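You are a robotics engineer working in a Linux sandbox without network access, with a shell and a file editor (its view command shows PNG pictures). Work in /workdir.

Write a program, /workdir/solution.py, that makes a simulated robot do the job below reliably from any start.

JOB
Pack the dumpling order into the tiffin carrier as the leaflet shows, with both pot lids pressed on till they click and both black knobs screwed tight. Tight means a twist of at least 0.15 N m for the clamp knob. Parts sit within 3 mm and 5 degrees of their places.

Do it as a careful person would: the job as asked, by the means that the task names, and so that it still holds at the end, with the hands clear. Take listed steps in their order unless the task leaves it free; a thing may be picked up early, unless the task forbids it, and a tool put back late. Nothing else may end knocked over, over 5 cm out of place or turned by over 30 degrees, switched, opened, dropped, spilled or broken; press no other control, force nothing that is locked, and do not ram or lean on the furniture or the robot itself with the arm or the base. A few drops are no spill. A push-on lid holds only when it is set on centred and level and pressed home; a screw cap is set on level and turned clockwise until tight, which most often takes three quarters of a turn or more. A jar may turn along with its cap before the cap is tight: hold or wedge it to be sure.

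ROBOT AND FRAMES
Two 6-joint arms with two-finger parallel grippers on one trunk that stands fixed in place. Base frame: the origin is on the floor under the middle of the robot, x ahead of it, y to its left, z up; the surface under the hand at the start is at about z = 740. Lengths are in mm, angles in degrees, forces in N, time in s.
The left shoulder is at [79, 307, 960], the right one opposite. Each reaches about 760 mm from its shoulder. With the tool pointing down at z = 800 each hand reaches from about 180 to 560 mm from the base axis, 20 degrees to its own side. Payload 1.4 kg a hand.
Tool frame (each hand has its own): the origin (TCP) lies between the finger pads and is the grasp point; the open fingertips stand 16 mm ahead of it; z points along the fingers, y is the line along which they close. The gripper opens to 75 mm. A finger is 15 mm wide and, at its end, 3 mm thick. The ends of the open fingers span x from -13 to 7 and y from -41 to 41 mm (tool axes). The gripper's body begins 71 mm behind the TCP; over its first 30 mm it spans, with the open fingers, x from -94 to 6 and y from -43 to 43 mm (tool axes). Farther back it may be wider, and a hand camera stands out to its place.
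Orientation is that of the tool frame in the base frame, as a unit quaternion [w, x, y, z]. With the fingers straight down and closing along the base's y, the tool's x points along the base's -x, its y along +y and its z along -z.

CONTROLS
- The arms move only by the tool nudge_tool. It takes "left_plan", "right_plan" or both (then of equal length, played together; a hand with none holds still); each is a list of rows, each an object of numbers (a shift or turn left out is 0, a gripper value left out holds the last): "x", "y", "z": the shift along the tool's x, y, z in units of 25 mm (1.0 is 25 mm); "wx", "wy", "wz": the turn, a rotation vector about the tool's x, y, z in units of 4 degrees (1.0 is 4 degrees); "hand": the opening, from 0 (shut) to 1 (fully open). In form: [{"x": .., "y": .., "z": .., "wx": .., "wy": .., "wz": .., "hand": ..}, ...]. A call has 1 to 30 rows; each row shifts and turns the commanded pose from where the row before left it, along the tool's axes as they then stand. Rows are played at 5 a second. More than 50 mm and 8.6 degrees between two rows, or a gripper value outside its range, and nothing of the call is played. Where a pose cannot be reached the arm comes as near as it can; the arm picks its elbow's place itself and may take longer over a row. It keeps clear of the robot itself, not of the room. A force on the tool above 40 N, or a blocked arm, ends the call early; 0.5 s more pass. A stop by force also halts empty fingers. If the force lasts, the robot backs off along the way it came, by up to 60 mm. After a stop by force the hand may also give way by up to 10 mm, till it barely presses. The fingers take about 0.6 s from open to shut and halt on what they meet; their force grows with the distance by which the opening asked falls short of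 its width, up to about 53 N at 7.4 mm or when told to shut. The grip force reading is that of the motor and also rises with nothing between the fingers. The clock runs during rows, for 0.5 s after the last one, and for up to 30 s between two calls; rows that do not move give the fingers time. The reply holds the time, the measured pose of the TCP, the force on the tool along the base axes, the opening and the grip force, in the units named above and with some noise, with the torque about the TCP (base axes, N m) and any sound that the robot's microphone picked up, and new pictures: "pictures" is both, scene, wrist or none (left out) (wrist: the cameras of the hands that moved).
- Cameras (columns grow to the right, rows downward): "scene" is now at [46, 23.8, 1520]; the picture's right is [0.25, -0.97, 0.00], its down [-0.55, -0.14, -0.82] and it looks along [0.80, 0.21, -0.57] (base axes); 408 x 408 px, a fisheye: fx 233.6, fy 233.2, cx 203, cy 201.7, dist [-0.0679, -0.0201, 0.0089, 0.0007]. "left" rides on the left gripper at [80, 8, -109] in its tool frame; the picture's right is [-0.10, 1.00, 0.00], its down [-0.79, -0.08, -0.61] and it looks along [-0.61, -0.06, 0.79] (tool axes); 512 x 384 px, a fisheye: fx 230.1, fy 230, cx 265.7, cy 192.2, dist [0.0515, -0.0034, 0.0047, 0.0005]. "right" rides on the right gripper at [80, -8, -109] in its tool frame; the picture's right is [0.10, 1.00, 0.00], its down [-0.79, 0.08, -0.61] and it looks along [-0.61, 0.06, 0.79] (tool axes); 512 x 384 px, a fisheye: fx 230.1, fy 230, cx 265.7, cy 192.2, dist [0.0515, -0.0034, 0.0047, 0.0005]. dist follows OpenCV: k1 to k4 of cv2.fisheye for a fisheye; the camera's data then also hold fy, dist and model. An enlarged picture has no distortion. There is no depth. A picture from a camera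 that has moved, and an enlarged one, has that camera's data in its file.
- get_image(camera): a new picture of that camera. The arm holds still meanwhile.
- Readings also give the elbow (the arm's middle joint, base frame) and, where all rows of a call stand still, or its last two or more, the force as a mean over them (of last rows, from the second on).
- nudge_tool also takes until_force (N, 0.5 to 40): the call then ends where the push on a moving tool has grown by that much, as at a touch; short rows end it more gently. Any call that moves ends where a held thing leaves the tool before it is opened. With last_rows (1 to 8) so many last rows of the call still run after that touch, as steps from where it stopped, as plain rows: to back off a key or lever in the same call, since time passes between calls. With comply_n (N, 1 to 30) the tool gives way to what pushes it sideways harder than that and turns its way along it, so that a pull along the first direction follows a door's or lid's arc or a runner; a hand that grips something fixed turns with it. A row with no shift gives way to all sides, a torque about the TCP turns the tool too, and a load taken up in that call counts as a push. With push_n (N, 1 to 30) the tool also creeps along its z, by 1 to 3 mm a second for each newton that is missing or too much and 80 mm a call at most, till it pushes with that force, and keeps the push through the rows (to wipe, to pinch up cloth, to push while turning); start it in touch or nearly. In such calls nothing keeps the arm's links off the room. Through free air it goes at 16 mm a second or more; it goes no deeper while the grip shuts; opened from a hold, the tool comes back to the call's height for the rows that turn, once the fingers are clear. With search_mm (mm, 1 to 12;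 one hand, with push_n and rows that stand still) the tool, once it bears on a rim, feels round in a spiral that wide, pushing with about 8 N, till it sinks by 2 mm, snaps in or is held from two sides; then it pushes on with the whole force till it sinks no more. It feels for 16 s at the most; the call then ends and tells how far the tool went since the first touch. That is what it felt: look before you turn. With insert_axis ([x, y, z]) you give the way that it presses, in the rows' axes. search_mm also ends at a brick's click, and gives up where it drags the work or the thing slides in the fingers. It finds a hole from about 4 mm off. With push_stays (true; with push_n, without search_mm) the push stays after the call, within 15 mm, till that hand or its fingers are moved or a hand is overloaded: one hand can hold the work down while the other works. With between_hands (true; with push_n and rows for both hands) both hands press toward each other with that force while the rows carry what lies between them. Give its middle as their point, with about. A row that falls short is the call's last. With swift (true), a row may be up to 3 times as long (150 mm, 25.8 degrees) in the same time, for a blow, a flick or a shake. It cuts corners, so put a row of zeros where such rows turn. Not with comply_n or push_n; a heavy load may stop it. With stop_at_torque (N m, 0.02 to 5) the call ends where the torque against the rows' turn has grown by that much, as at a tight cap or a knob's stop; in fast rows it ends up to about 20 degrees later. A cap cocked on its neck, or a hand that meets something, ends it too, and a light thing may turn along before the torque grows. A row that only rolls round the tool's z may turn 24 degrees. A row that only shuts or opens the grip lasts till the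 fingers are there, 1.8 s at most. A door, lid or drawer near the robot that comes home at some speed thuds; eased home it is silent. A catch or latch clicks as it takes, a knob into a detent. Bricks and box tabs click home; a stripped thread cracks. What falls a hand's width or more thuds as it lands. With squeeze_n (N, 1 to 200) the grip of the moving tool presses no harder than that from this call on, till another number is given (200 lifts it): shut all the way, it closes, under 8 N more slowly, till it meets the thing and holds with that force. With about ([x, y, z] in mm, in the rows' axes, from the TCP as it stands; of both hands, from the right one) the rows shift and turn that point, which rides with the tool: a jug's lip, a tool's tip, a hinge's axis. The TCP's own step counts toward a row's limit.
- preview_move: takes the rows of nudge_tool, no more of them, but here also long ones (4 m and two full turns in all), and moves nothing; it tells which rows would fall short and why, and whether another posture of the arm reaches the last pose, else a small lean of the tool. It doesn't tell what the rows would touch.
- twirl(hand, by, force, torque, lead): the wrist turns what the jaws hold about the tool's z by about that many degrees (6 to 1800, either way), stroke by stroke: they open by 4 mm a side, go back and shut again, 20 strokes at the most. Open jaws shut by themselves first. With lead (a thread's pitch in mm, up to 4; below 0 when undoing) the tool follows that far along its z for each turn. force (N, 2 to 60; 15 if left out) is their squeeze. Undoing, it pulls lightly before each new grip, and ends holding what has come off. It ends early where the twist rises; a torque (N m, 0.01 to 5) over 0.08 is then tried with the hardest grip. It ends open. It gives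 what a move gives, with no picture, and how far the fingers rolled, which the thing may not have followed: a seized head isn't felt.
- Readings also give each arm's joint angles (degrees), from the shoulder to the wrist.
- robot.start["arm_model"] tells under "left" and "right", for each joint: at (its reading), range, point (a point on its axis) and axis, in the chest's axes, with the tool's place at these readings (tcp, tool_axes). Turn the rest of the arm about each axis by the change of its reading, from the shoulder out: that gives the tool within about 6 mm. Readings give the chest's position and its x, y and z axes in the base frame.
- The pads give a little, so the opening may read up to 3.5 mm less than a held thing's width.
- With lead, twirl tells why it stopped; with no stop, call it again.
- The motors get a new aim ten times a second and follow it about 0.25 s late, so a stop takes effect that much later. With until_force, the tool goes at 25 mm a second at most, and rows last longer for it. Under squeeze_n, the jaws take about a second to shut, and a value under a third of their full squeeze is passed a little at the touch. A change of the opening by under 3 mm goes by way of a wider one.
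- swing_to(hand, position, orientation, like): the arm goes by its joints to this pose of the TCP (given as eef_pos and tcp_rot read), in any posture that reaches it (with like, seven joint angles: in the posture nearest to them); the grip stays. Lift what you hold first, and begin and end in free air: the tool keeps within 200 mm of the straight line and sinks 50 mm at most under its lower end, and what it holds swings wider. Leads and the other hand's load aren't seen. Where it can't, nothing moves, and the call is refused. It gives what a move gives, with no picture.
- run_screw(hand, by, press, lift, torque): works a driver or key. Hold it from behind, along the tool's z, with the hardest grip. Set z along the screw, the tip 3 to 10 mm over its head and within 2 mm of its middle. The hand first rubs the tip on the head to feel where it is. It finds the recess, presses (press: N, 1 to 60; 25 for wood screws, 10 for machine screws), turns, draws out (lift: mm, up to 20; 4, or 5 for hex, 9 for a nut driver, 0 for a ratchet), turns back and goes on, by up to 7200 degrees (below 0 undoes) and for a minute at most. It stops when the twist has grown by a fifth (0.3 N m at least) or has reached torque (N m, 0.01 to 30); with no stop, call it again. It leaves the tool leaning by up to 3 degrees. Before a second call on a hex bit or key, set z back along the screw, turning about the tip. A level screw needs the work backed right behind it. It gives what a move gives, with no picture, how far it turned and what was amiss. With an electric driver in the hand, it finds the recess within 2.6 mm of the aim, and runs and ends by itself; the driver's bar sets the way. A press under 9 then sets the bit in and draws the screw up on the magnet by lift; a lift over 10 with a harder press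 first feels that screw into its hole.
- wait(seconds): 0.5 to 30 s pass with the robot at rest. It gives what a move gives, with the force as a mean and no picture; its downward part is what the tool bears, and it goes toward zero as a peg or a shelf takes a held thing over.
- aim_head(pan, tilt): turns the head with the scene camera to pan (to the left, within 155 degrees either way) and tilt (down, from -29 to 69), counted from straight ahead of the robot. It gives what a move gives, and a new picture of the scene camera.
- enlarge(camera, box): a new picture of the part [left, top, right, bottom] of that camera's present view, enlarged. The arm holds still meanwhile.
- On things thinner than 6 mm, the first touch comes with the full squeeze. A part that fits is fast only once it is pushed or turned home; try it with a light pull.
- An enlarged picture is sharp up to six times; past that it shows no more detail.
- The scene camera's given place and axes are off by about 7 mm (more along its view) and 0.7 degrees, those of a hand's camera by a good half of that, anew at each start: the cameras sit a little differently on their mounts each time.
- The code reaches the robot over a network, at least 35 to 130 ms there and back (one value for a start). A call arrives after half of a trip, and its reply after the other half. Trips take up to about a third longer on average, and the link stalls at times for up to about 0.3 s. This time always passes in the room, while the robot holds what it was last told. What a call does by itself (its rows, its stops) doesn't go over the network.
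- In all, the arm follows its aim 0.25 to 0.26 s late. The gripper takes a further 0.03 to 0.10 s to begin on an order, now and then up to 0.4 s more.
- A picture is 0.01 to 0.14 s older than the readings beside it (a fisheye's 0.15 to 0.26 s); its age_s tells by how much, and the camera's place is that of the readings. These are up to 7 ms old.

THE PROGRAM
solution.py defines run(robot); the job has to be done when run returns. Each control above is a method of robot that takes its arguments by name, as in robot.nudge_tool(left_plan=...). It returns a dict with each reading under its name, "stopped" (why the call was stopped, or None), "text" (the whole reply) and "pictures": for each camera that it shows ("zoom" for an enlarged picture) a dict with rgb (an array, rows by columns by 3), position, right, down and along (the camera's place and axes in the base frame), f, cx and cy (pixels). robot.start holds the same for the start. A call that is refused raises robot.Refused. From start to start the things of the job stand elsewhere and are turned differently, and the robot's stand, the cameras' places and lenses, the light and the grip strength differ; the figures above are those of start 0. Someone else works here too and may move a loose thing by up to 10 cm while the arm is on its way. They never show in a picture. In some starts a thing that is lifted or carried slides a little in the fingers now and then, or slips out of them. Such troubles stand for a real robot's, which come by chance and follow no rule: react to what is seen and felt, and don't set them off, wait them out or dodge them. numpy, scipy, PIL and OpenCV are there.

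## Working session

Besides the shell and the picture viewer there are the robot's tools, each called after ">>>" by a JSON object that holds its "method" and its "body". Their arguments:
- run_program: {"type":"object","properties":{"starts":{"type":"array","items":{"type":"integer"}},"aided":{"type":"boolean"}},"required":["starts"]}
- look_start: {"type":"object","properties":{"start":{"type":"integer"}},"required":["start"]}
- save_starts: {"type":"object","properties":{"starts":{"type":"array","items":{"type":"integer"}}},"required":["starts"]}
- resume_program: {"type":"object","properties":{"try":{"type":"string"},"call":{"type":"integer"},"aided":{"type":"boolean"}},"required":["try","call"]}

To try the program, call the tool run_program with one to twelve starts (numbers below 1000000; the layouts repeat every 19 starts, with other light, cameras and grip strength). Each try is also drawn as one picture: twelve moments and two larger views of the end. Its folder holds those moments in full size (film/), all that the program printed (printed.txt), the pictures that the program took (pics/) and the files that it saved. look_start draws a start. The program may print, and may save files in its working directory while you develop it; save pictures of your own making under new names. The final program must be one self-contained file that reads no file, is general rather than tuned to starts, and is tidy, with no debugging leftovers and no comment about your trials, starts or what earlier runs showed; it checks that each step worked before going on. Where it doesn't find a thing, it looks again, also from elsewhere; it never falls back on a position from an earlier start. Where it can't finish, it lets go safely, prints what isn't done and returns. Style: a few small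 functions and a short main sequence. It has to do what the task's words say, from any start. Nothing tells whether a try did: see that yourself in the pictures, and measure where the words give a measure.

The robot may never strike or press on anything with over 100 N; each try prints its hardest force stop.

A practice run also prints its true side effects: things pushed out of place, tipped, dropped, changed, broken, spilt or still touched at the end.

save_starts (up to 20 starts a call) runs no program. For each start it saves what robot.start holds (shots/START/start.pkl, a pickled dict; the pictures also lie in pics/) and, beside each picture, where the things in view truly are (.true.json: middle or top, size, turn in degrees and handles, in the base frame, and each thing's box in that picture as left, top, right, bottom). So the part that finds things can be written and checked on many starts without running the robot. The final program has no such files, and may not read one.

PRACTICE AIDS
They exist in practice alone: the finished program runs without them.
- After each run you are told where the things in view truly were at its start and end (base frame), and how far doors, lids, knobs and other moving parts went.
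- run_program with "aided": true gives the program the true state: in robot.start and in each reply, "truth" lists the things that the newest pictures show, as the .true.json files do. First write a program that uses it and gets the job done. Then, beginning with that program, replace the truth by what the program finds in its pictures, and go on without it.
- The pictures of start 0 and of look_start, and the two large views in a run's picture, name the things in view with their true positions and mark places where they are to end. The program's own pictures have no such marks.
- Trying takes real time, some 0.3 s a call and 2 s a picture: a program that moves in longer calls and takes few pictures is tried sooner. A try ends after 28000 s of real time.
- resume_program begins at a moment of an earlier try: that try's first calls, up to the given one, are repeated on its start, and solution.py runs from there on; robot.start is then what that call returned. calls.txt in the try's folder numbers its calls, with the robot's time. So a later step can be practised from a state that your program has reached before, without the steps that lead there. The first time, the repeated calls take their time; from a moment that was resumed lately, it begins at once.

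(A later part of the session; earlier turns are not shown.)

```bash
cd /workdir; wc -l src/* dev/*.py; cat src/a_geometry.py src/b_shapes.py
```

```text
    74 src/a_geometry.py
   239 src/b_shapes.py
   153 src/c_vision.py
   152 src/d_survey.py
   217 src/e_arm.py
   130 src/f_world.py
   248 src/g_plan.py
   221 src/h_moves.py
   144 src/i_main.py
    15 dev/b1.py
    64 dev/ba.py
    63 dev/ba2.py
    82 dev/base.py
    18 dev/c1.py
     0 dev/cmp.py
    14 dev/d1.py
    17 dev/ed.py
    60 dev/exp.py
    57 dev/fing.py
    14 dev/g1.py
    11 dev/h1.py
    10 dev/js.py
    19 dev/kin0.py
    24 dev/load.py
    18 dev/maps.py
    37 dev/p1.py
    21 dev/q1.py
     6 dev/q2.py
     4 dev/q3.py
    15 dev/r1.py
    33 dev/rec.py
    14 dev/rect.py
    11 dev/t1.py
    17 dev/t10.py
    27 dev/t2.py
    38 dev/t3.py
    10 dev/t4.py
    28 dev/t5.py
    13 dev/t6.py
    21 dev/t7.py
     9 dev/t8.py
     8 dev/t9.py
    25 dev/v1.py
    22 dev/view.py
    73 dev/xp.py
  2496 total
"""Packs the dumpling order into the tiffin carrier, in the leaflet's order."""
import collections
import functools
import itertools

import cv2
import numpy as np
from numpy.linalg import inv, norm
from scipy import ndimage
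from scipy.spatial import ConvexHull
from scipy.spatial.transform import Rotation

# ---------------------------------------------------------------- geometry (mm, degrees)

TABLE = 740.0
UP = np.array([0.0, 0.0, 1.0])
DOWN = np.diag([-1.0, 1.0, -1.0])       # tool axes with the fingers straight down


def rot(*vector):
    """The turn by a rotation vector: three numbers, or an array of any number of vectors."""
    v = np.array(vector if len(vector) == 3 else vector[0], float)
    return Rotation.from_rotvec(v.reshape(-1, 3), degrees=True).as_matrix().reshape(v.shape + (3,))


def rotvec(R):
    return Rotation.from_matrix(R[:3, :3]).as_rotvec(degrees=True)


def pose(p=(0, 0, 0), R=np.eye(3)):
    T = np.zeros(np.broadcast_shapes(np.shape(p)[:-1], R.shape[:-2]) + (4, 4))
    T[..., :3, :3], T[..., :3, 3], T[..., 3, 3] = R, p, 1
    return T


def flat(x, y, z, yaw=0.0):
    return pose((x, y, z), rot(0, 0, yaw))


def apply(T, points):
    return np.asarray(points) @ T[..., :3, :3].swapaxes(-1, -2) + (T[..., None, :3, 3] if T.ndim > 2 else T[:3, 3])


def shifted(T, shift, turn=(0, 0, 0)):
    """T shifted along, and turned on the spot about, the base axes."""
    return pose(T[..., :3, 3] + shift, rot(turn) @ T[..., :3, :3])


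def backed(T, distance):
    """A tool pose drawn back along the fingers."""
    return T @ pose(-np.multiply.outer(distance, UP))


def gap(A, B):
    """The shift and turn (base axes) that take pose A to pose B."""
    return np.r_[B[:3, 3] - A[:3, 3], rotvec(B[:3, :3] @ A[:3, :3].T)]


def unit(v):
    return v / (norm(v, axis=-1, keepdims=True) + 1e-12)


def wrap(angle, period=360):
    return (angle + period / 2) % period - period / 2


def yaw_of(T):
    return np.degrees(np.arctan2(T[1, 0], T[0, 0]))


def tilt_of(T):
    return np.degrees(np.arccos(np.clip(T[..., 2, 2], -1, 1)))


# ---------------------------------------------------------------- the shapes of the parts

# How an edge shows: its inner side has a hue (centre, half width, least saturation) or a brightness.
HUES = {"red": (0, 13, .35), "sauce": (20, 11, .4), "wood": (25, 10, .35), "yellow": (47, 11, .35),
        "leaf": (82, 22, .3), "green": (134, 20, .3), "blue": (207, 14, .3), "navy": (224, 14, .4),
        "cream": (42, 22, .1)}
LOOKS = list(HUES) + ["light", "dark", "any"]


def outline(length, width, radius, z, x=0.0, steps=9):
    """Points round a level rectangle with rounded corners, anticlockwise."""
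    points = []
    for k, (sx, sy) in enumerate([(1, 1), (-1, 1), (-1, -1), (1, -1)]):
        a = np.radians(90 * k + np.linspace(0, 90, steps))
        points.append(np.c_[x + sx * (length / 2 - radius) + radius * np.cos(a),
                            sy * (width / 2 - radius) + radius * np.sin(a), np.full(steps, z)])
    return np.vstack(points)


def circle(diameter, z, x=0.0):
    a = np.radians(np.arange(0, 360, 10))
    return np.c_[x + diameter / 2 * np.cos(a), diameter / 2 * np.sin(a), np.full(len(a), z)]


def turned(*profile, x=0.0):
    return np.vstack([circle(diameter, z, x) for diameter, z in profile])


def box(xs, ys, zs):
    return np.array(list(itertools.product(xs, ys, zs)), float)


class Shape:
    """Convex blocks (for hiding and clearance) and sampled edges (for matching with pictures)."""

    def __init__(self, period=180):
        self.period = period            # turn after which it looks the same; 0 for a round thing
        self.blocks, self.corners = [], np.zeros((0, 3))
        self.edges = np.zeros((0, 15))  # point, tangent, two normals, tube radius, is a ring, look

    def _edge(self, a, b, n1, n2, radius, ring, look):
        count = max(1, round(norm(b - a) / 2.5))
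        rest = np.r_[unit(b - a), n1, n2, radius, ring, LOOKS.index(look)]
        return [np.r_[a + (b - a) * (k + .5) / count, rest] for k in range(count)]

    def block(self, points):
        planes = np.unique(ConvexHull(points).equations.round(4), axis=0)
        middle = (points.min(0) + points.max(0)) / 2
        self.blocks.append((points, planes, middle, norm(points - middle, axis=1).max()))
        self.corners = np.vstack([self.corners, points])
        self.size = norm(self.corners, axis=1).max()
        return self

    @functools.lru_cache(None)
    def cloud(self, spacing):
        """Points all over the blocks' faces."""
        points = []
        for block, *_ in self.blocks:
            for corners in block[ConvexHull(block).simplices]:
                n = int(norm(corners - np.roll(corners, 1, 0), axis=1).max() / spacing) + 1
                points.append(np.array([(i, j, n - i - j) for i in range(n + 1) for j in range(n + 1 - i)]) @ corners / n)
        points = np.vstack([self.corners] + points)
        return points[np.unique((points / spacing).round(), axis=0, return_index=True)[1]]

    def contour(self, points, look, where=lambda point: True):
        """The silhouette of the points' convex hull, from wherever it is seen."""
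        hull, rows = ConvexHull(points), []
        for face, neighbours in enumerate(hull.neighbors):
            for k, other in enumerate(neighbours):
                n1, n2 = hull.equations[face, :3], hull.equations[other, :3]
                if other > face and n1 @ n2 < .9999:
                    rows += self._edge(*points[np.delete(hull.simplices[face], k)], n1, n2, 0, 0, look)
        self.edges = np.vstack([self.edges] + [row for row in rows if where(row)])
        return self

    def body(self, points, look):
        return self.block(points).contour(points, look)

    def ring(self, points, look, side=1, radius=0.0):
        """A level loop seen from above; what has the look lies inside it (side 1) or outside (-1)."""
        rows = []
        for a, b in zip(points, np.roll(points, -1, 0)):
            rows += self._edge(a, b, UP, side * np.cross(unit(b - a), UP), radius, 1, look)
        self.edges = np.vstack([self.edges] + rows)
        return self


ROD, ROD_TOP = 96.0, 151.0              # from the middle to a rod or an eye; a rod's height
PLATE, TIN_HEIGHT, TIN_FLOOR, EYE_TOP, RIDGE, STRAP = 7.0, 36.0, 4.0, 27.6, 14.0, 3.0
BAYS, RINGS = (-49.5, 49.5, 0.0), (-55.0, 55.0)


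def with_eyes(shape, diameter, low, high):
    for x in (-ROD, ROD):
        shape.block(turned((diameter, low), (diameter, high), x=x)[::3]).ring(circle(6.8, high, x), "light", -1)
        shape.contour(turned((diameter, max(low, high - 2.5)), (diameter, high), x=x), "light",
                      where=lambda p: abs(p[0]) > 91)
    return shape


def tin_shape(colour):
    shape = Shape().block(box((-80, 80), (-37, 37), (0, TIN_FLOOR)))
    outer, inner = outline(170, 84, 16, 0, steps=3), outline(165, 79, 13.5, 0, steps=3)
    for k in range(len(outer)):
        foot = np.vstack([outer[[k - 1, k]], inner[[k - 1, k]]])
        shape.block(np.vstack([foot, foot + TIN_HEIGHT * UP]))
    shape.contour(np.vstack([outline(167.3, 81.1, 15, z) for z in (0, 34.6)]), colour, where=lambda p: p[2] < 30)
    rim = outline(167.7, 81.6, 14.8, 34.6)
    shape.ring(rim, colour, 1, -1.4).ring(rim, "dark", 1, 1.4)
    return with_eyes(shape, 18.6, EYE_TOP - 3, EYE_TOP)


def frame_shape():
    shape = Shape().block(np.vstack([outline(212, 80.5, 31, z, steps=4) for z in (0, PLATE)]))
    shape.ring(outline(212, 80.5, 31, 4), "light")
    for x in (-ROD, ROD):
        rod = turned((5.8, PLATE), (5.8, ROD_TOP - 2.5), (4, ROD_TOP - .3), x=x)
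        shape.block(rod[::3]).contour(rod, "any")
    return shape


def cover_shape():
    shape = Shape().block(np.vstack([outline(170, 84, 16, z, steps=3) for z in (0, 2.5)]))
    shape.block(box((-75, 75), (-11.5, 11.5), (2.5, RIDGE))).ring(outline(166.3, 80.4, 14.6, 2.7), "light")
    shape.contour(np.vstack([outline(170.5, 85, 16.5, z) for z in (.5, 3)]), "dark")
    return with_eyes(shape, 18.3, 0, 2.5)


def handle_shape():
    shape = Shape().block(box((-88, 88), (-9.3, 9.3), (0, STRAP))).block(box((-51, 51), (-2.5, 2.5), (STRAP, 37)))
    shape.contour(box((-86, 86), (-9.3, 9.3), (2.5, STRAP)), "light", where=lambda p: abs(p[0]) < 85)
    shape.body(turned((14.4, -34), (14.4, 34))[:, ::-1] + (0, 0, 34.7), "wood")
    return with_eyes(shape, 20.7, 0, STRAP)


def parcel_shape(width=27.7):
    """A parcel, squeezed to this width."""
    layers = [(64, 22, 3, 0), (67.4, 27, 3, 4), (67, 27.7, 3, 8), (62, 26.5, 3, 12), (51, 20.6, 3, 14.5)]
    coarse, fine = (np.vstack([outline(*layer, steps=steps) for layer in layers]) * (1, width / 27.7, 1) for steps in (2, 3))
    return Shape().block(coarse).contour(fine, "leaf")


def round_shape(look, *profile, sunk=0.0):
    """A turned part; sunk lowers its block's top below a ring that is seen there."""
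    points = turned(*profile)
    shape = Shape(0).contour(points, look)
    return shape.block(np.minimum(points, (99, 99, profile[-1][1] - sunk))[::3])


SHAPES = {
    "frame": frame_shape(), "blue tin": tin_shape("blue"), "yellow tin": tin_shape("yellow"),
    "red tin": tin_shape("red"), "cover": cover_shape(), "handle": handle_shape(), "parcel": parcel_shape(),
    "pot": round_shape("any", (33.3, 0), (38.2, 9), (38.2, 22), sunk=1).ring(circle(33.8, 21.6), "sauce"),
    "dish": round_shape("navy", (25.5, 0), (35, 10), (35, 20)),
    "lid": round_shape("green", (44.7, 0), (45, 9), (44, 10)),
    "knob": round_shape("dark", (18.7, 0), (25.7, 6), (25.7, 14)),
}


@functools.lru_cache(None)
def hand_shape(width):
    """The gripper in its tool frame, opened to this width."""
    shape = Shape().block(box((-94, 6), (-43, 43), (-101, -71))).block(box((-76, -12), (-32, 32), (-195, -101)))
    tip, knee, root = box((-7, 7), (0, 3), [16]), box((-22, 8), (0, 7), [-12]), box((-70, 8), (0, 26), [-71])
    for side, piece in itertools.product((-1, 1), (np.vstack([tip, knee]), np.vstack([knee, root]))):
        shape.block((piece + (0, width / 2, 0)) * (1, side, 1))
    return shape


CAMERA_SHAPE = Shape().block(box((62, 98), (-25, 25), (-130, -94)))
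FOREARM_SHAPE, WRIST_SHAPE = (Shape().block(box(xs, (-32, 32), zs))
                              for xs, zs in (((-30, 275), (20, 92)), ((-30, 104), (-35, 45))))


def fingertips_shape(width):
    """The outline of the two fingertips as their camera sees it."""
    tip = np.vstack([box((-2.7, 7.9), (-1, 1.6), [11.6]), box((-20.6, 8), [-.7], [-8]), box((-8, 8), [5.1], [-8])])
    shape = Shape().block(box((-40, 40), (-40, 40), (0, 1)))
    for side in (-1, 1):
        shape.contour((tip + (0, width / 2, 0)) * (1, side, 1), "dark", where=lambda p: p[2] > -7)
    return shape


class Thing:
    """A part, hand or camera, with its pose relative to what carries it (None: the room)."""
    margin = 0.7                        # how far round it edges count as hidden

    def __init__(self, kind, T, parent=None):
        self.kind, self.shape, self.parent, self.local = kind, SHAPES.get(kind), None, T
        self.attach(parent)

    @property
    def T(self):
        return self.parent.T @ self.local if self.parent else self.local

    @T.setter
    def T(self, T):
        T = inv(self.parent.T) @ T if self.parent else T
        self.local = pose(T[:3, 3], rot(rotvec(T)))

    @property
    def at(self):
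        return self.T[:3, 3]

    def attach(self, parent):
        T = self.T
        self.parent = parent
        self.T = T

    def rides_on(self, other):
        return self is other or bool(self.parent and self.parent.rides_on(other))

    def may_hide(self, other, eye):
        sights = np.array([self.at, other.at]) - eye
        ranges = norm(sights, axis=1)
        sizes = np.array([self.shape.size, other.shape.size]) / ranges
        return sizes.max() >= 1 or np.arccos(min(sights[0] @ sights[1] / ranges.prod(), 1)) < np.arcsin(sizes).sum()

    def hides(self, points, eye, margin=-0.8):
        """Which of the points it hides from the eye."""
        back = inv(self.T)
        points, eye = apply(back, points), apply(back, eye)
        rays, hidden = eye - points, np.zeros(len(points), bool)
        for _, planes, middle, radius in self.shape.blocks:
            t = np.clip(((middle - points) * rays).sum(1) / (rays * rays).sum(1), 0, 1)
            near = np.flatnonzero(norm(points + t[:, None] * rays - middle, axis=1) < radius + margin + 1)
            if len(near):
                out = points[near] @ planes[:, :3].T + planes[:, 3] - margin
                rate = rays[near] @ planes[:, :3].T + 1e-12
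                enter = np.where(rate < 0, -out / rate, 0).max(1)
                hidden[near] |= enter < np.where(rate > 0, -out / rate, 1).min(1)
        return hidden

    def distance(self, points):
        """About how far each point lies outside it."""
        points = apply(inv(self.T), points)
        return np.min([(points @ planes[:, :3].T + planes[:, 3]).max(1) for _, planes, _, _ in self.shape.blocks], 0)
```

```bash
cd /workdir; cat src/c_vision.py src/d_survey.py
```

```text
# ---------------------------------------------------------------- matching shapes with pictures

def camera_pose(picture):
    return pose(picture["position"], Rotation.from_matrix(
        np.c_[picture["right"], picture["down"], picture["along"]]).as_matrix())


def has_hue(hsv, look):
    """0 to 1: how well colours agree with a hue of HUES."""
    centre, width, saturation = HUES[look]
    return np.clip(1.5 - abs(wrap(hsv[..., 0] - centre)) / width, 0, 1) * np.clip(
        (hsv[..., 1] / saturation - .7) / .6, 0, 1)


class View:
    """A picture, white-balanced and scaled to its grey, and the camera that took it."""

    def __init__(self, picture, camera):
        self.camera, self.dist = camera, picture.get("dist")
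        self.f = np.array([picture["f"], picture.get("fy", picture["f"])])
        self.centre = np.array([picture["cx"], picture["cy"]])
        rgb = cv2.GaussianBlur(picture["rgb"].astype(np.float32), (0, 0), .7)
        some = rgb[::4, ::4].reshape(-1, 3)
        greys = some[(np.ptp(some, axis=1) < .2 * some.max(1)) & (some.max(1) > 70)]
        self.grey = np.float32(np.median(greys, 0) if len(greys) > 200 else 120)
        self.rgb = rgb / self.grey
        self.size = np.array(rgb.shape[1::-1])

    def pixels(self, points):
        x, y, z = np.moveaxis(apply(inv(self.camera.T), points), -1, 0)
        scale = 1 / np.maximum(z, 1e-3)
        if self.dist is not None:
            r = np.hypot(x, y) + 1e-9
            t = np.arctan2(r, z)
            scale = t * np.polyval([*self.dist[::-1], 1], t * t) / r
        return np.stack([x * scale, y * scale], -1) * self.f + self.centre

    def shows(self, points, border=4):
        uv = self.pixels(points)
        ahead = unit(apply(inv(self.camera.T), points))[..., 2] > .5
        return ahead & (uv > border).all(-1) & (uv < self.size - border).all(-1)

    def colours(self, uv):
        uv = uv.astype(np.float32)
        return cv2.remap(self.rgb, uv[..., 0], uv[..., 1], cv2.INTER_LINEAR, borderMode=cv2.BORDER_REPLICATE)

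    def edges(self, thing, others):
        """The thing's visible edge samples: points and outward normals (in its own frame), and looks."""
        e, eye = thing.shape.edges, apply(inv(thing.T), self.camera.at)
        sight = unit(eye - e[:, :3])
        facing1, facing2 = (sight * e[:, 6:9]).sum(1), (sight * e[:, 9:12]).sum(1)
        keep = np.where(e[:, 13] > 0, facing1 > .15, facing1 * facing2 < 0)
        e, sight = e[keep], sight[keep]
        normals = unit(np.cross(e[:, 3:6], sight))
        normals *= np.sign((normals * (e[:, 9:12] + e[:, 6:9] * (1 - e[:, 13:14]))).sum(1))[:, None]
        points = e[:, :3] + e[:, 12:13] * normals
        world = apply(thing.T, points)
        keep = self.shows(world)
        for other in others:
            if keep.any() and other.may_hide(thing, self.camera.at):
                keep[keep] = ~other.hides(world[keep], self.camera.at, -1.2 if other is thing else other.margin)
        return points[keep], normals[keep], e[keep, 14].astype(int)

    def match(self, points, normals, looks, reach):
        """Seeks each edge within reach (mm) along its normal: its offset in mm, its clarity, and px per mm."""
        uv = self.pixels(points)
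        along = np.cross(normals, unit(points - self.camera.at))
        tangent, step = unit(self.pixels(points + along) - uv), self.pixels(points + normals) - uv
        across = tangent[:, ::-1] * (1, -1)
        scale = (step * across).sum(1)
        across, scale = across * np.sign(scale)[:, None], abs(scale)
        reach = np.clip(reach * scale, 1.5, 60)
        half = int(reach.max()) + 4
        offsets = np.arange(-half, half + 1.0)
        line = uv[:, None] + offsets[None, :, None] * across[:, None]
        rgb = sum(self.colours(line + k * tangent[:, None]) for k in (-1.2, 0, 1.2)) / 3
        fall = (rgb[:, 1:-3] - rgb[:, 3:-1]) / (.25 + 1.25 * rgb[:, 2:-2].max(-1, keepdims=True))
        score, hsv = norm(fall, axis=-1) / 1.73, cv2.cvtColor(rgb, cv2.COLOR_RGB2HSV)
        for index in np.unique(looks):
            rows, look = looks == index, LOOKS[index]
            if look in HUES:
                hue = has_hue(hsv[rows], look)
                score[rows] *= 2 * np.clip(hue[:, :-4] - hue[:, 4:], 0, .5)
            elif look != "any":
                brighter = hsv[rows, 1:-3, 2] > hsv[rows, 3:-1, 2]
                score[rows] *= brighter == (look == "light")
        offsets = offsets[2:-2]
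        peaks = (score[:, 1:-1] >= score[:, :-2]) & (score[:, 1:-1] > score[:, 2:])
        near = np.exp(-(offsets[1:-1] / reach[:, None]) ** 2) * (abs(offsets[1:-1]) <= reach[:, None])
        rated = np.sqrt(np.minimum(score[:, 1:-1], .25)) * peaks * near
        rows, best = np.arange(len(uv)), rated.argmax(1) + 1
        a, b, c = score[rows, best - 1], score[rows, best], score[rows, best + 1]
        offset = offsets[best] + np.clip((a - c) / np.minimum(2 * (a - 2 * b + c), -1e-9), -.5, .5)
        return offset / scale, np.clip(b / .03 - .7, 0, 1) * (rated.max(1) > 0), scale


def compare(edges, nodes, reach):
    """A row for each edge sample: its offset, clarity and noise, and how each node's motion would move it."""
    rows = {}
    for view, thing, points, normals, looks in edges:
        points, normals = apply(thing.T, points), normals @ thing.T[:3, :3].T
        offset, clarity, scale = view.match(points, normals, looks, reach)
        slopes = np.zeros((len(points), len(nodes), 6))
        for k, node in enumerate(nodes):
            if sign := thing.rides_on(node) - view.camera.rides_on(node):
                axes = sign * node.T[:3, :3]
                slopes[:, k] = np.c_[normals @ axes, np.radians(np.cross(points - node.at, normals)) @ axes]
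        rows.setdefault(thing, []).append(
            np.c_[offset, clarity, np.hypot(.35 / scale, .2), slopes.reshape(len(points), -1)])
    return {thing: np.vstack(parts) for thing, parts in rows.items()}


def fit(views, things, others, free, reach=6.0):
    """Moves the free things, hands and cameras till the things' edges agree with the views.

    free maps each to how far it may be off along and about its own x, y and z. others may hide edges.
    Returns for each thing the share of its visible edges that were found, and their number.
    """
    nodes = list(free)
    prior = np.concatenate([1 / np.maximum(free[node], 1e-3) ** 2 for node in nodes] or [[]])
    moved, drift = np.zeros(len(prior)), np.inf
    for _ in range(14):
        if drift > 2:
            edges = [(view, thing, *view.edges(thing, others)) for view in views for thing in things
                     if view.shows(apply(thing.T, thing.shape.corners[::7]), -30).any()]
            edges, drift = [entry for entry in edges if len(entry[2]) > 2], 0
        rows = compare(edges, nodes, reach)
        if not rows or not nodes:
            break
        table = np.vstack(list(rows.values()))
        offset, clarity, noise, J = table[:, 0], table[:, 1], table[:, 2], table[:, 3:]
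        step = np.zeros(len(prior))
        for spread in reach * np.array([.7, .5, .35, .25, .2]):
            weight = .2 * clarity / noise ** 2 / (1 + ((offset - J @ step) / np.hypot(noise, spread)) ** 2) ** 2
            step = np.linalg.solve(J.T * weight @ J + np.diag(prior), J.T @ (weight * offset) - prior * moved)
        for node, (shift, turn) in zip(nodes, step.reshape(-1, 2, 3)):
            node.local = node.local @ pose(shift, rot(turn))
        travel = np.percentile(abs(J @ step), 95)
        moved, drift = moved + step, drift + travel
        if travel < .15 * reach:
            if reach <= 1.2:
                break
            reach = max(reach * .45, 1.2)
    found = {thing: (r[:, 1] * (abs(r[:, 0]) < 2 * r[:, 2] + .2)) for thing, r in rows.items()}
    return {thing: (found[thing].mean(), len(found[thing])) if thing in found else (0, 0) for thing in things}


def agreement(shares):
    """The share of all edges that were found; each thing counts by the root of its number of edges."""
    share, seen = np.array(list(shares.values()) or [(0, 0)]).T
    return share @ np.sqrt(seen) / max(np.sqrt(seen).sum(), 1)


# ---------------------------------------------------------------- finding things on the table

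# For each kind: how many there are; the look, length and width of the patch it makes, and the heights that this spans.
KIT = {"blue tin": (1, "blue", 166, 80, (0, 34)), "yellow tin": (1, "yellow", 166, 80, (0, 34)),
       "red tin": (1, "red", 166, 80, (0, 34)), "cover": (1, "cream", 166, 80, (3, 3)),
       "parcel": (6, "leaf", 67, 27, (3, 13)), "pot": (2, "sauce", 33, 33, (21, 21)),
       "dish": (1, "dish", 33, 33, (5, 20)), "lid": (2, "green", 45, 45, (1, 9)),
       "handle": (1, "wood", 68, 17, (35, 35)), "frame": (1, "plain", 200, 70, (4, 4)),
       "knob": (2, "dark", 25, 25, (4, 13))}
CELL, CORNER, CELLS = 2.0, np.array([220.0, -640.0]), (370, 710)     # the grid of the top view


def level(shift, turn):
    """The freedom (see fit) of a thing that lies flat."""
    return np.array([shift, shift, 0, 0, 0, turn])


def patch(length, width, yaw, smear, size):
    """A template: a rounded rectangle, turned by yaw and drawn out along x as a height is in the top view."""
    rim = outline(length, width, width / 2 if length == width else width / 4, 0) @ rot(0, 0, yaw).T
    cells = np.vstack([rim + (s * smear / 2, 0, 0) for s in (-1, 1)])[:, 1::-1] / CELL + size // 2
    return cv2.fillConvexPoly(np.zeros((size, size), np.float32), cv2.convexHull(cells.round().astype(np.int32)), 1)


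def strongest_line(image):
    """The nearly level line across the image where it rises most, as its row at each column."""
    rise = np.clip(ndimage.gaussian_filter1d(image, 1.5, axis=0, order=1), 0, .03)
    columns = np.arange(image.shape[1])
    lines = np.arange(20, len(image) - 20)[:, None, None] + np.outer(np.linspace(-.05, .05, 21), columns - columns.mean())
    totals = rise[lines.round().astype(int), columns].sum(-1)
    return lines[np.unravel_index(totals.argmax(), totals.shape)]


def mosaic(views, points):
    """The colours at the points, each from the view that has it farthest inside, all at one exposure."""
    rgb, depth = np.zeros(points.shape, np.float32), np.zeros(points.shape[:2])
    for view in views:
        uv = view.pixels(points)
        colours, inside = view.colours(uv) * view.grey, np.minimum(uv, view.size - uv).min(-1) * view.shows(points, 0)
        both = (inside > 2) & (depth > 2)
        if both.sum() > 200:
            colours *= np.median((rgb[both] + 1) / (colours[both] + 1), 0)
        rgb[inside > depth], depth = colours[inside > depth], np.maximum(inside, depth)
    return rgb, depth > 0


def lighting(value, bare):
    """The smooth brightness of the bare table."""
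    u, v = np.indices(CELLS) / 400
    terms = np.dstack([u ** i * v ** j for i in range(3) for j in range(5 - i)])
    A, b = terms[bare][::9], np.log(value[bare][::9] + .01)
    smooth = np.median(b)
    for spread in (.25, .15, .1, .06, .05, .05):
        weight = 1 / (1 + ((b - smooth) / spread) ** 2) ** 2
        factors = np.linalg.solve(A.T * weight @ A + np.eye(A.shape[1]) * .003, A.T @ (weight * b))
        smooth = A @ factors
    return np.exp(np.clip(terms @ factors, -.6, .6))


def cells_of(points):
    """The grid's cells under the points, as an index."""
    cells = np.clip(((points[..., :2] - CORNER) / CELL).round().astype(int), 0, np.subtract(CELLS, 1))
    return cells[..., 0], cells[..., 1]


def distance_from(things, eye=np.array([0, 0, 1e7])):
    """For each cell, how far it is from those that the things hide from the eye."""
    mask = np.zeros(CELLS, np.uint8)
    mask[0, 0] = 1
    for thing in things:
        for points, *_ in thing.shape.blocks:
            rays = apply(thing.T, points) - eye
            cells = np.c_[cells_of(eye + rays * (TABLE - eye[2]) / rays[:, 2:])[::-1]]
            cv2.fillConvexPoly(mask, cv2.convexHull(cells.astype(np.int32)), 1)
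    return CELL * cv2.distanceTransform(1 - mask, cv2.DIST_L2, 5)


class TopView:
    """One camera's views laid out on the table's plane, in units of the table's own grey."""

    def __init__(self, views, bounds=None):
        self.views, self.eye = views, views[0].camera.at
        self.xy = np.moveaxis(np.indices(CELLS), 0, -1) * CELL + CORNER
        rgb, seen = mosaic(views, np.dstack([self.xy, np.full(CELLS, TABLE)]))
        middle = seen & (self.xy[..., 0] > 450) & (self.xy[..., 0] < 720) & (abs(self.xy[..., 1]) < 450)
        self.hsv = cv2.cvtColor(rgb / np.median(rgb[middle if middle.sum() > 999 else seen], 0), cv2.COLOR_RGB2HSV)
        self.bounds = front, wall = bounds or (
            CORNER[0] + CELL * strongest_line(-self.hsv[:150, 150:450, 1]).max() + 10,
            CORNER[1] + CELL * (500 + strongest_line(self.hsv[120:280, 500:, 2].T).min()))
        self.table = (self.xy[..., 0] > front - 5) & (self.xy[..., 1] < wall + 5) & seen
        self.hsv[..., 2] /= lighting(self.hsv[..., 2], self.table & (self.evidence("plain") > .9)
                                     & (self.hsv[..., 1] < .1) & (self.xy[..., 0] < front + 480))

    def evidence(self, look):
        _, saturation, value = np.moveaxis(self.hsv, -1, 0)
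        if look == "dish":
            return np.maximum(self.evidence("navy"), self.evidence("red") * .7)
        if look == "dark":
            return np.clip((.75 - value) / .15, 0, 1) * (saturation < .25)
        if look == "cream":
            return has_hue(self.hsv, look) * (value > .85) * (saturation < .3)
        if look == "plain":
            return np.clip((.12 - ndimage.morphological_gradient(ndimage.gaussian_filter(value, .7), 3)) / .06, 0, 1)
        return has_hue(self.hsv, look)

    def candidates(self, kind, z, taken):
        """Poses, best first, at which a thing of this kind may stand at height z."""
        count, look, length, width, (low, high) = KIT[kind]
        scale = (self.eye[2] - TABLE) / (self.eye[2] - z - (low + high) / 2)
        evidence = np.float32(self.evidence(look) * (self.table & ~taken))
        yaws, size = np.arange(0, 180 if length > width else 1, 5), int((length * scale + 80) / CELL) | 1
        scores, around = [], np.maximum(evidence, self.hsv[..., 2] > 1.4)
        for yaw in yaws:
            inner, outer = (patch(length * scale + rim, width * scale + rim, yaw, .8 * (high - low), size)
                            for rim in (0, 16))
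            scores.append(cv2.filter2D(evidence, -1, inner / inner.sum())
                          - .6 * cv2.filter2D(around, -1, (outer - inner) / (outer - inner).sum()))
        best, yaw = np.max(scores, 0), yaws[np.argmax(scores, 0)]
        for _ in range(count + 5):
            cell = np.unravel_index(best.argmax(), CELLS)
            if best[cell] < .2:
                return
            yield flat(*(self.eye[:2] + (self.xy[cell] - self.eye[:2]) / scale), z, yaw[cell])
            best[norm(self.xy - self.xy[cell], axis=-1) < .45 * (width + length / 2)] = 0

    def find(self, kind, count, known, z=TABLE, among=False):
        """Up to count more things of this kind, beside (or among) the known ones, each checked against its edges."""
        rated, taken = [], [thing for thing in known if thing.kind == kind and thing.at[2] > z - 9 or not among]
        for T in self.candidates(kind, z, distance_from(taken, self.eye) == 0) if count else ():
            thing = Thing(kind, T)
            freedom = level(10, 10 * bool(thing.shape.period))
            share, seen = fit(self.views, [thing], known + [thing], {thing: freedom}, 10)[thing]
            for _ in range(2 * (.2 < share < .7)):
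                share, seen = fit(self.views, [thing], known + [thing], {thing: freedom}, 14)[thing]
            if share > .45 and seen > 12 and all(norm(thing.at - t.at) > 20 for _, t in rated):
                rated.append((share, thing))
            if sum(share > .7 for share, _ in rated) >= count:
                break
        return [thing for _, thing in sorted(rated, key=lambda pair: -pair[0])[:count]]

    def strangers(self, known):
        """The height of the wall and of whatever else is on the table, each as high as its patch allows."""
        odd = (abs(self.hsv[..., 2] - .95) > .33) | (self.hsv[..., 1] > .3) | (self.evidence("cream") > .9)
        odd = ndimage.binary_opening(odd & self.table & (distance_from(known, self.eye) > 10), np.ones((3, 3)))
        labels, _ = ndimage.label(ndimage.binary_fill_holes(ndimage.binary_closing(odd, np.ones((9, 9)))))
        heights = np.where(self.xy[..., 1] > self.bounds[1], 1700, TABLE)
        for k, (rows, _) in enumerate(ndimage.find_objects(labels)):
            if (labels == k + 1).sum() > 100:
                heights[labels == k + 1] = TABLE + min(1.3 * CELL * (rows.stop - rows.start), 400)
        return heights
```

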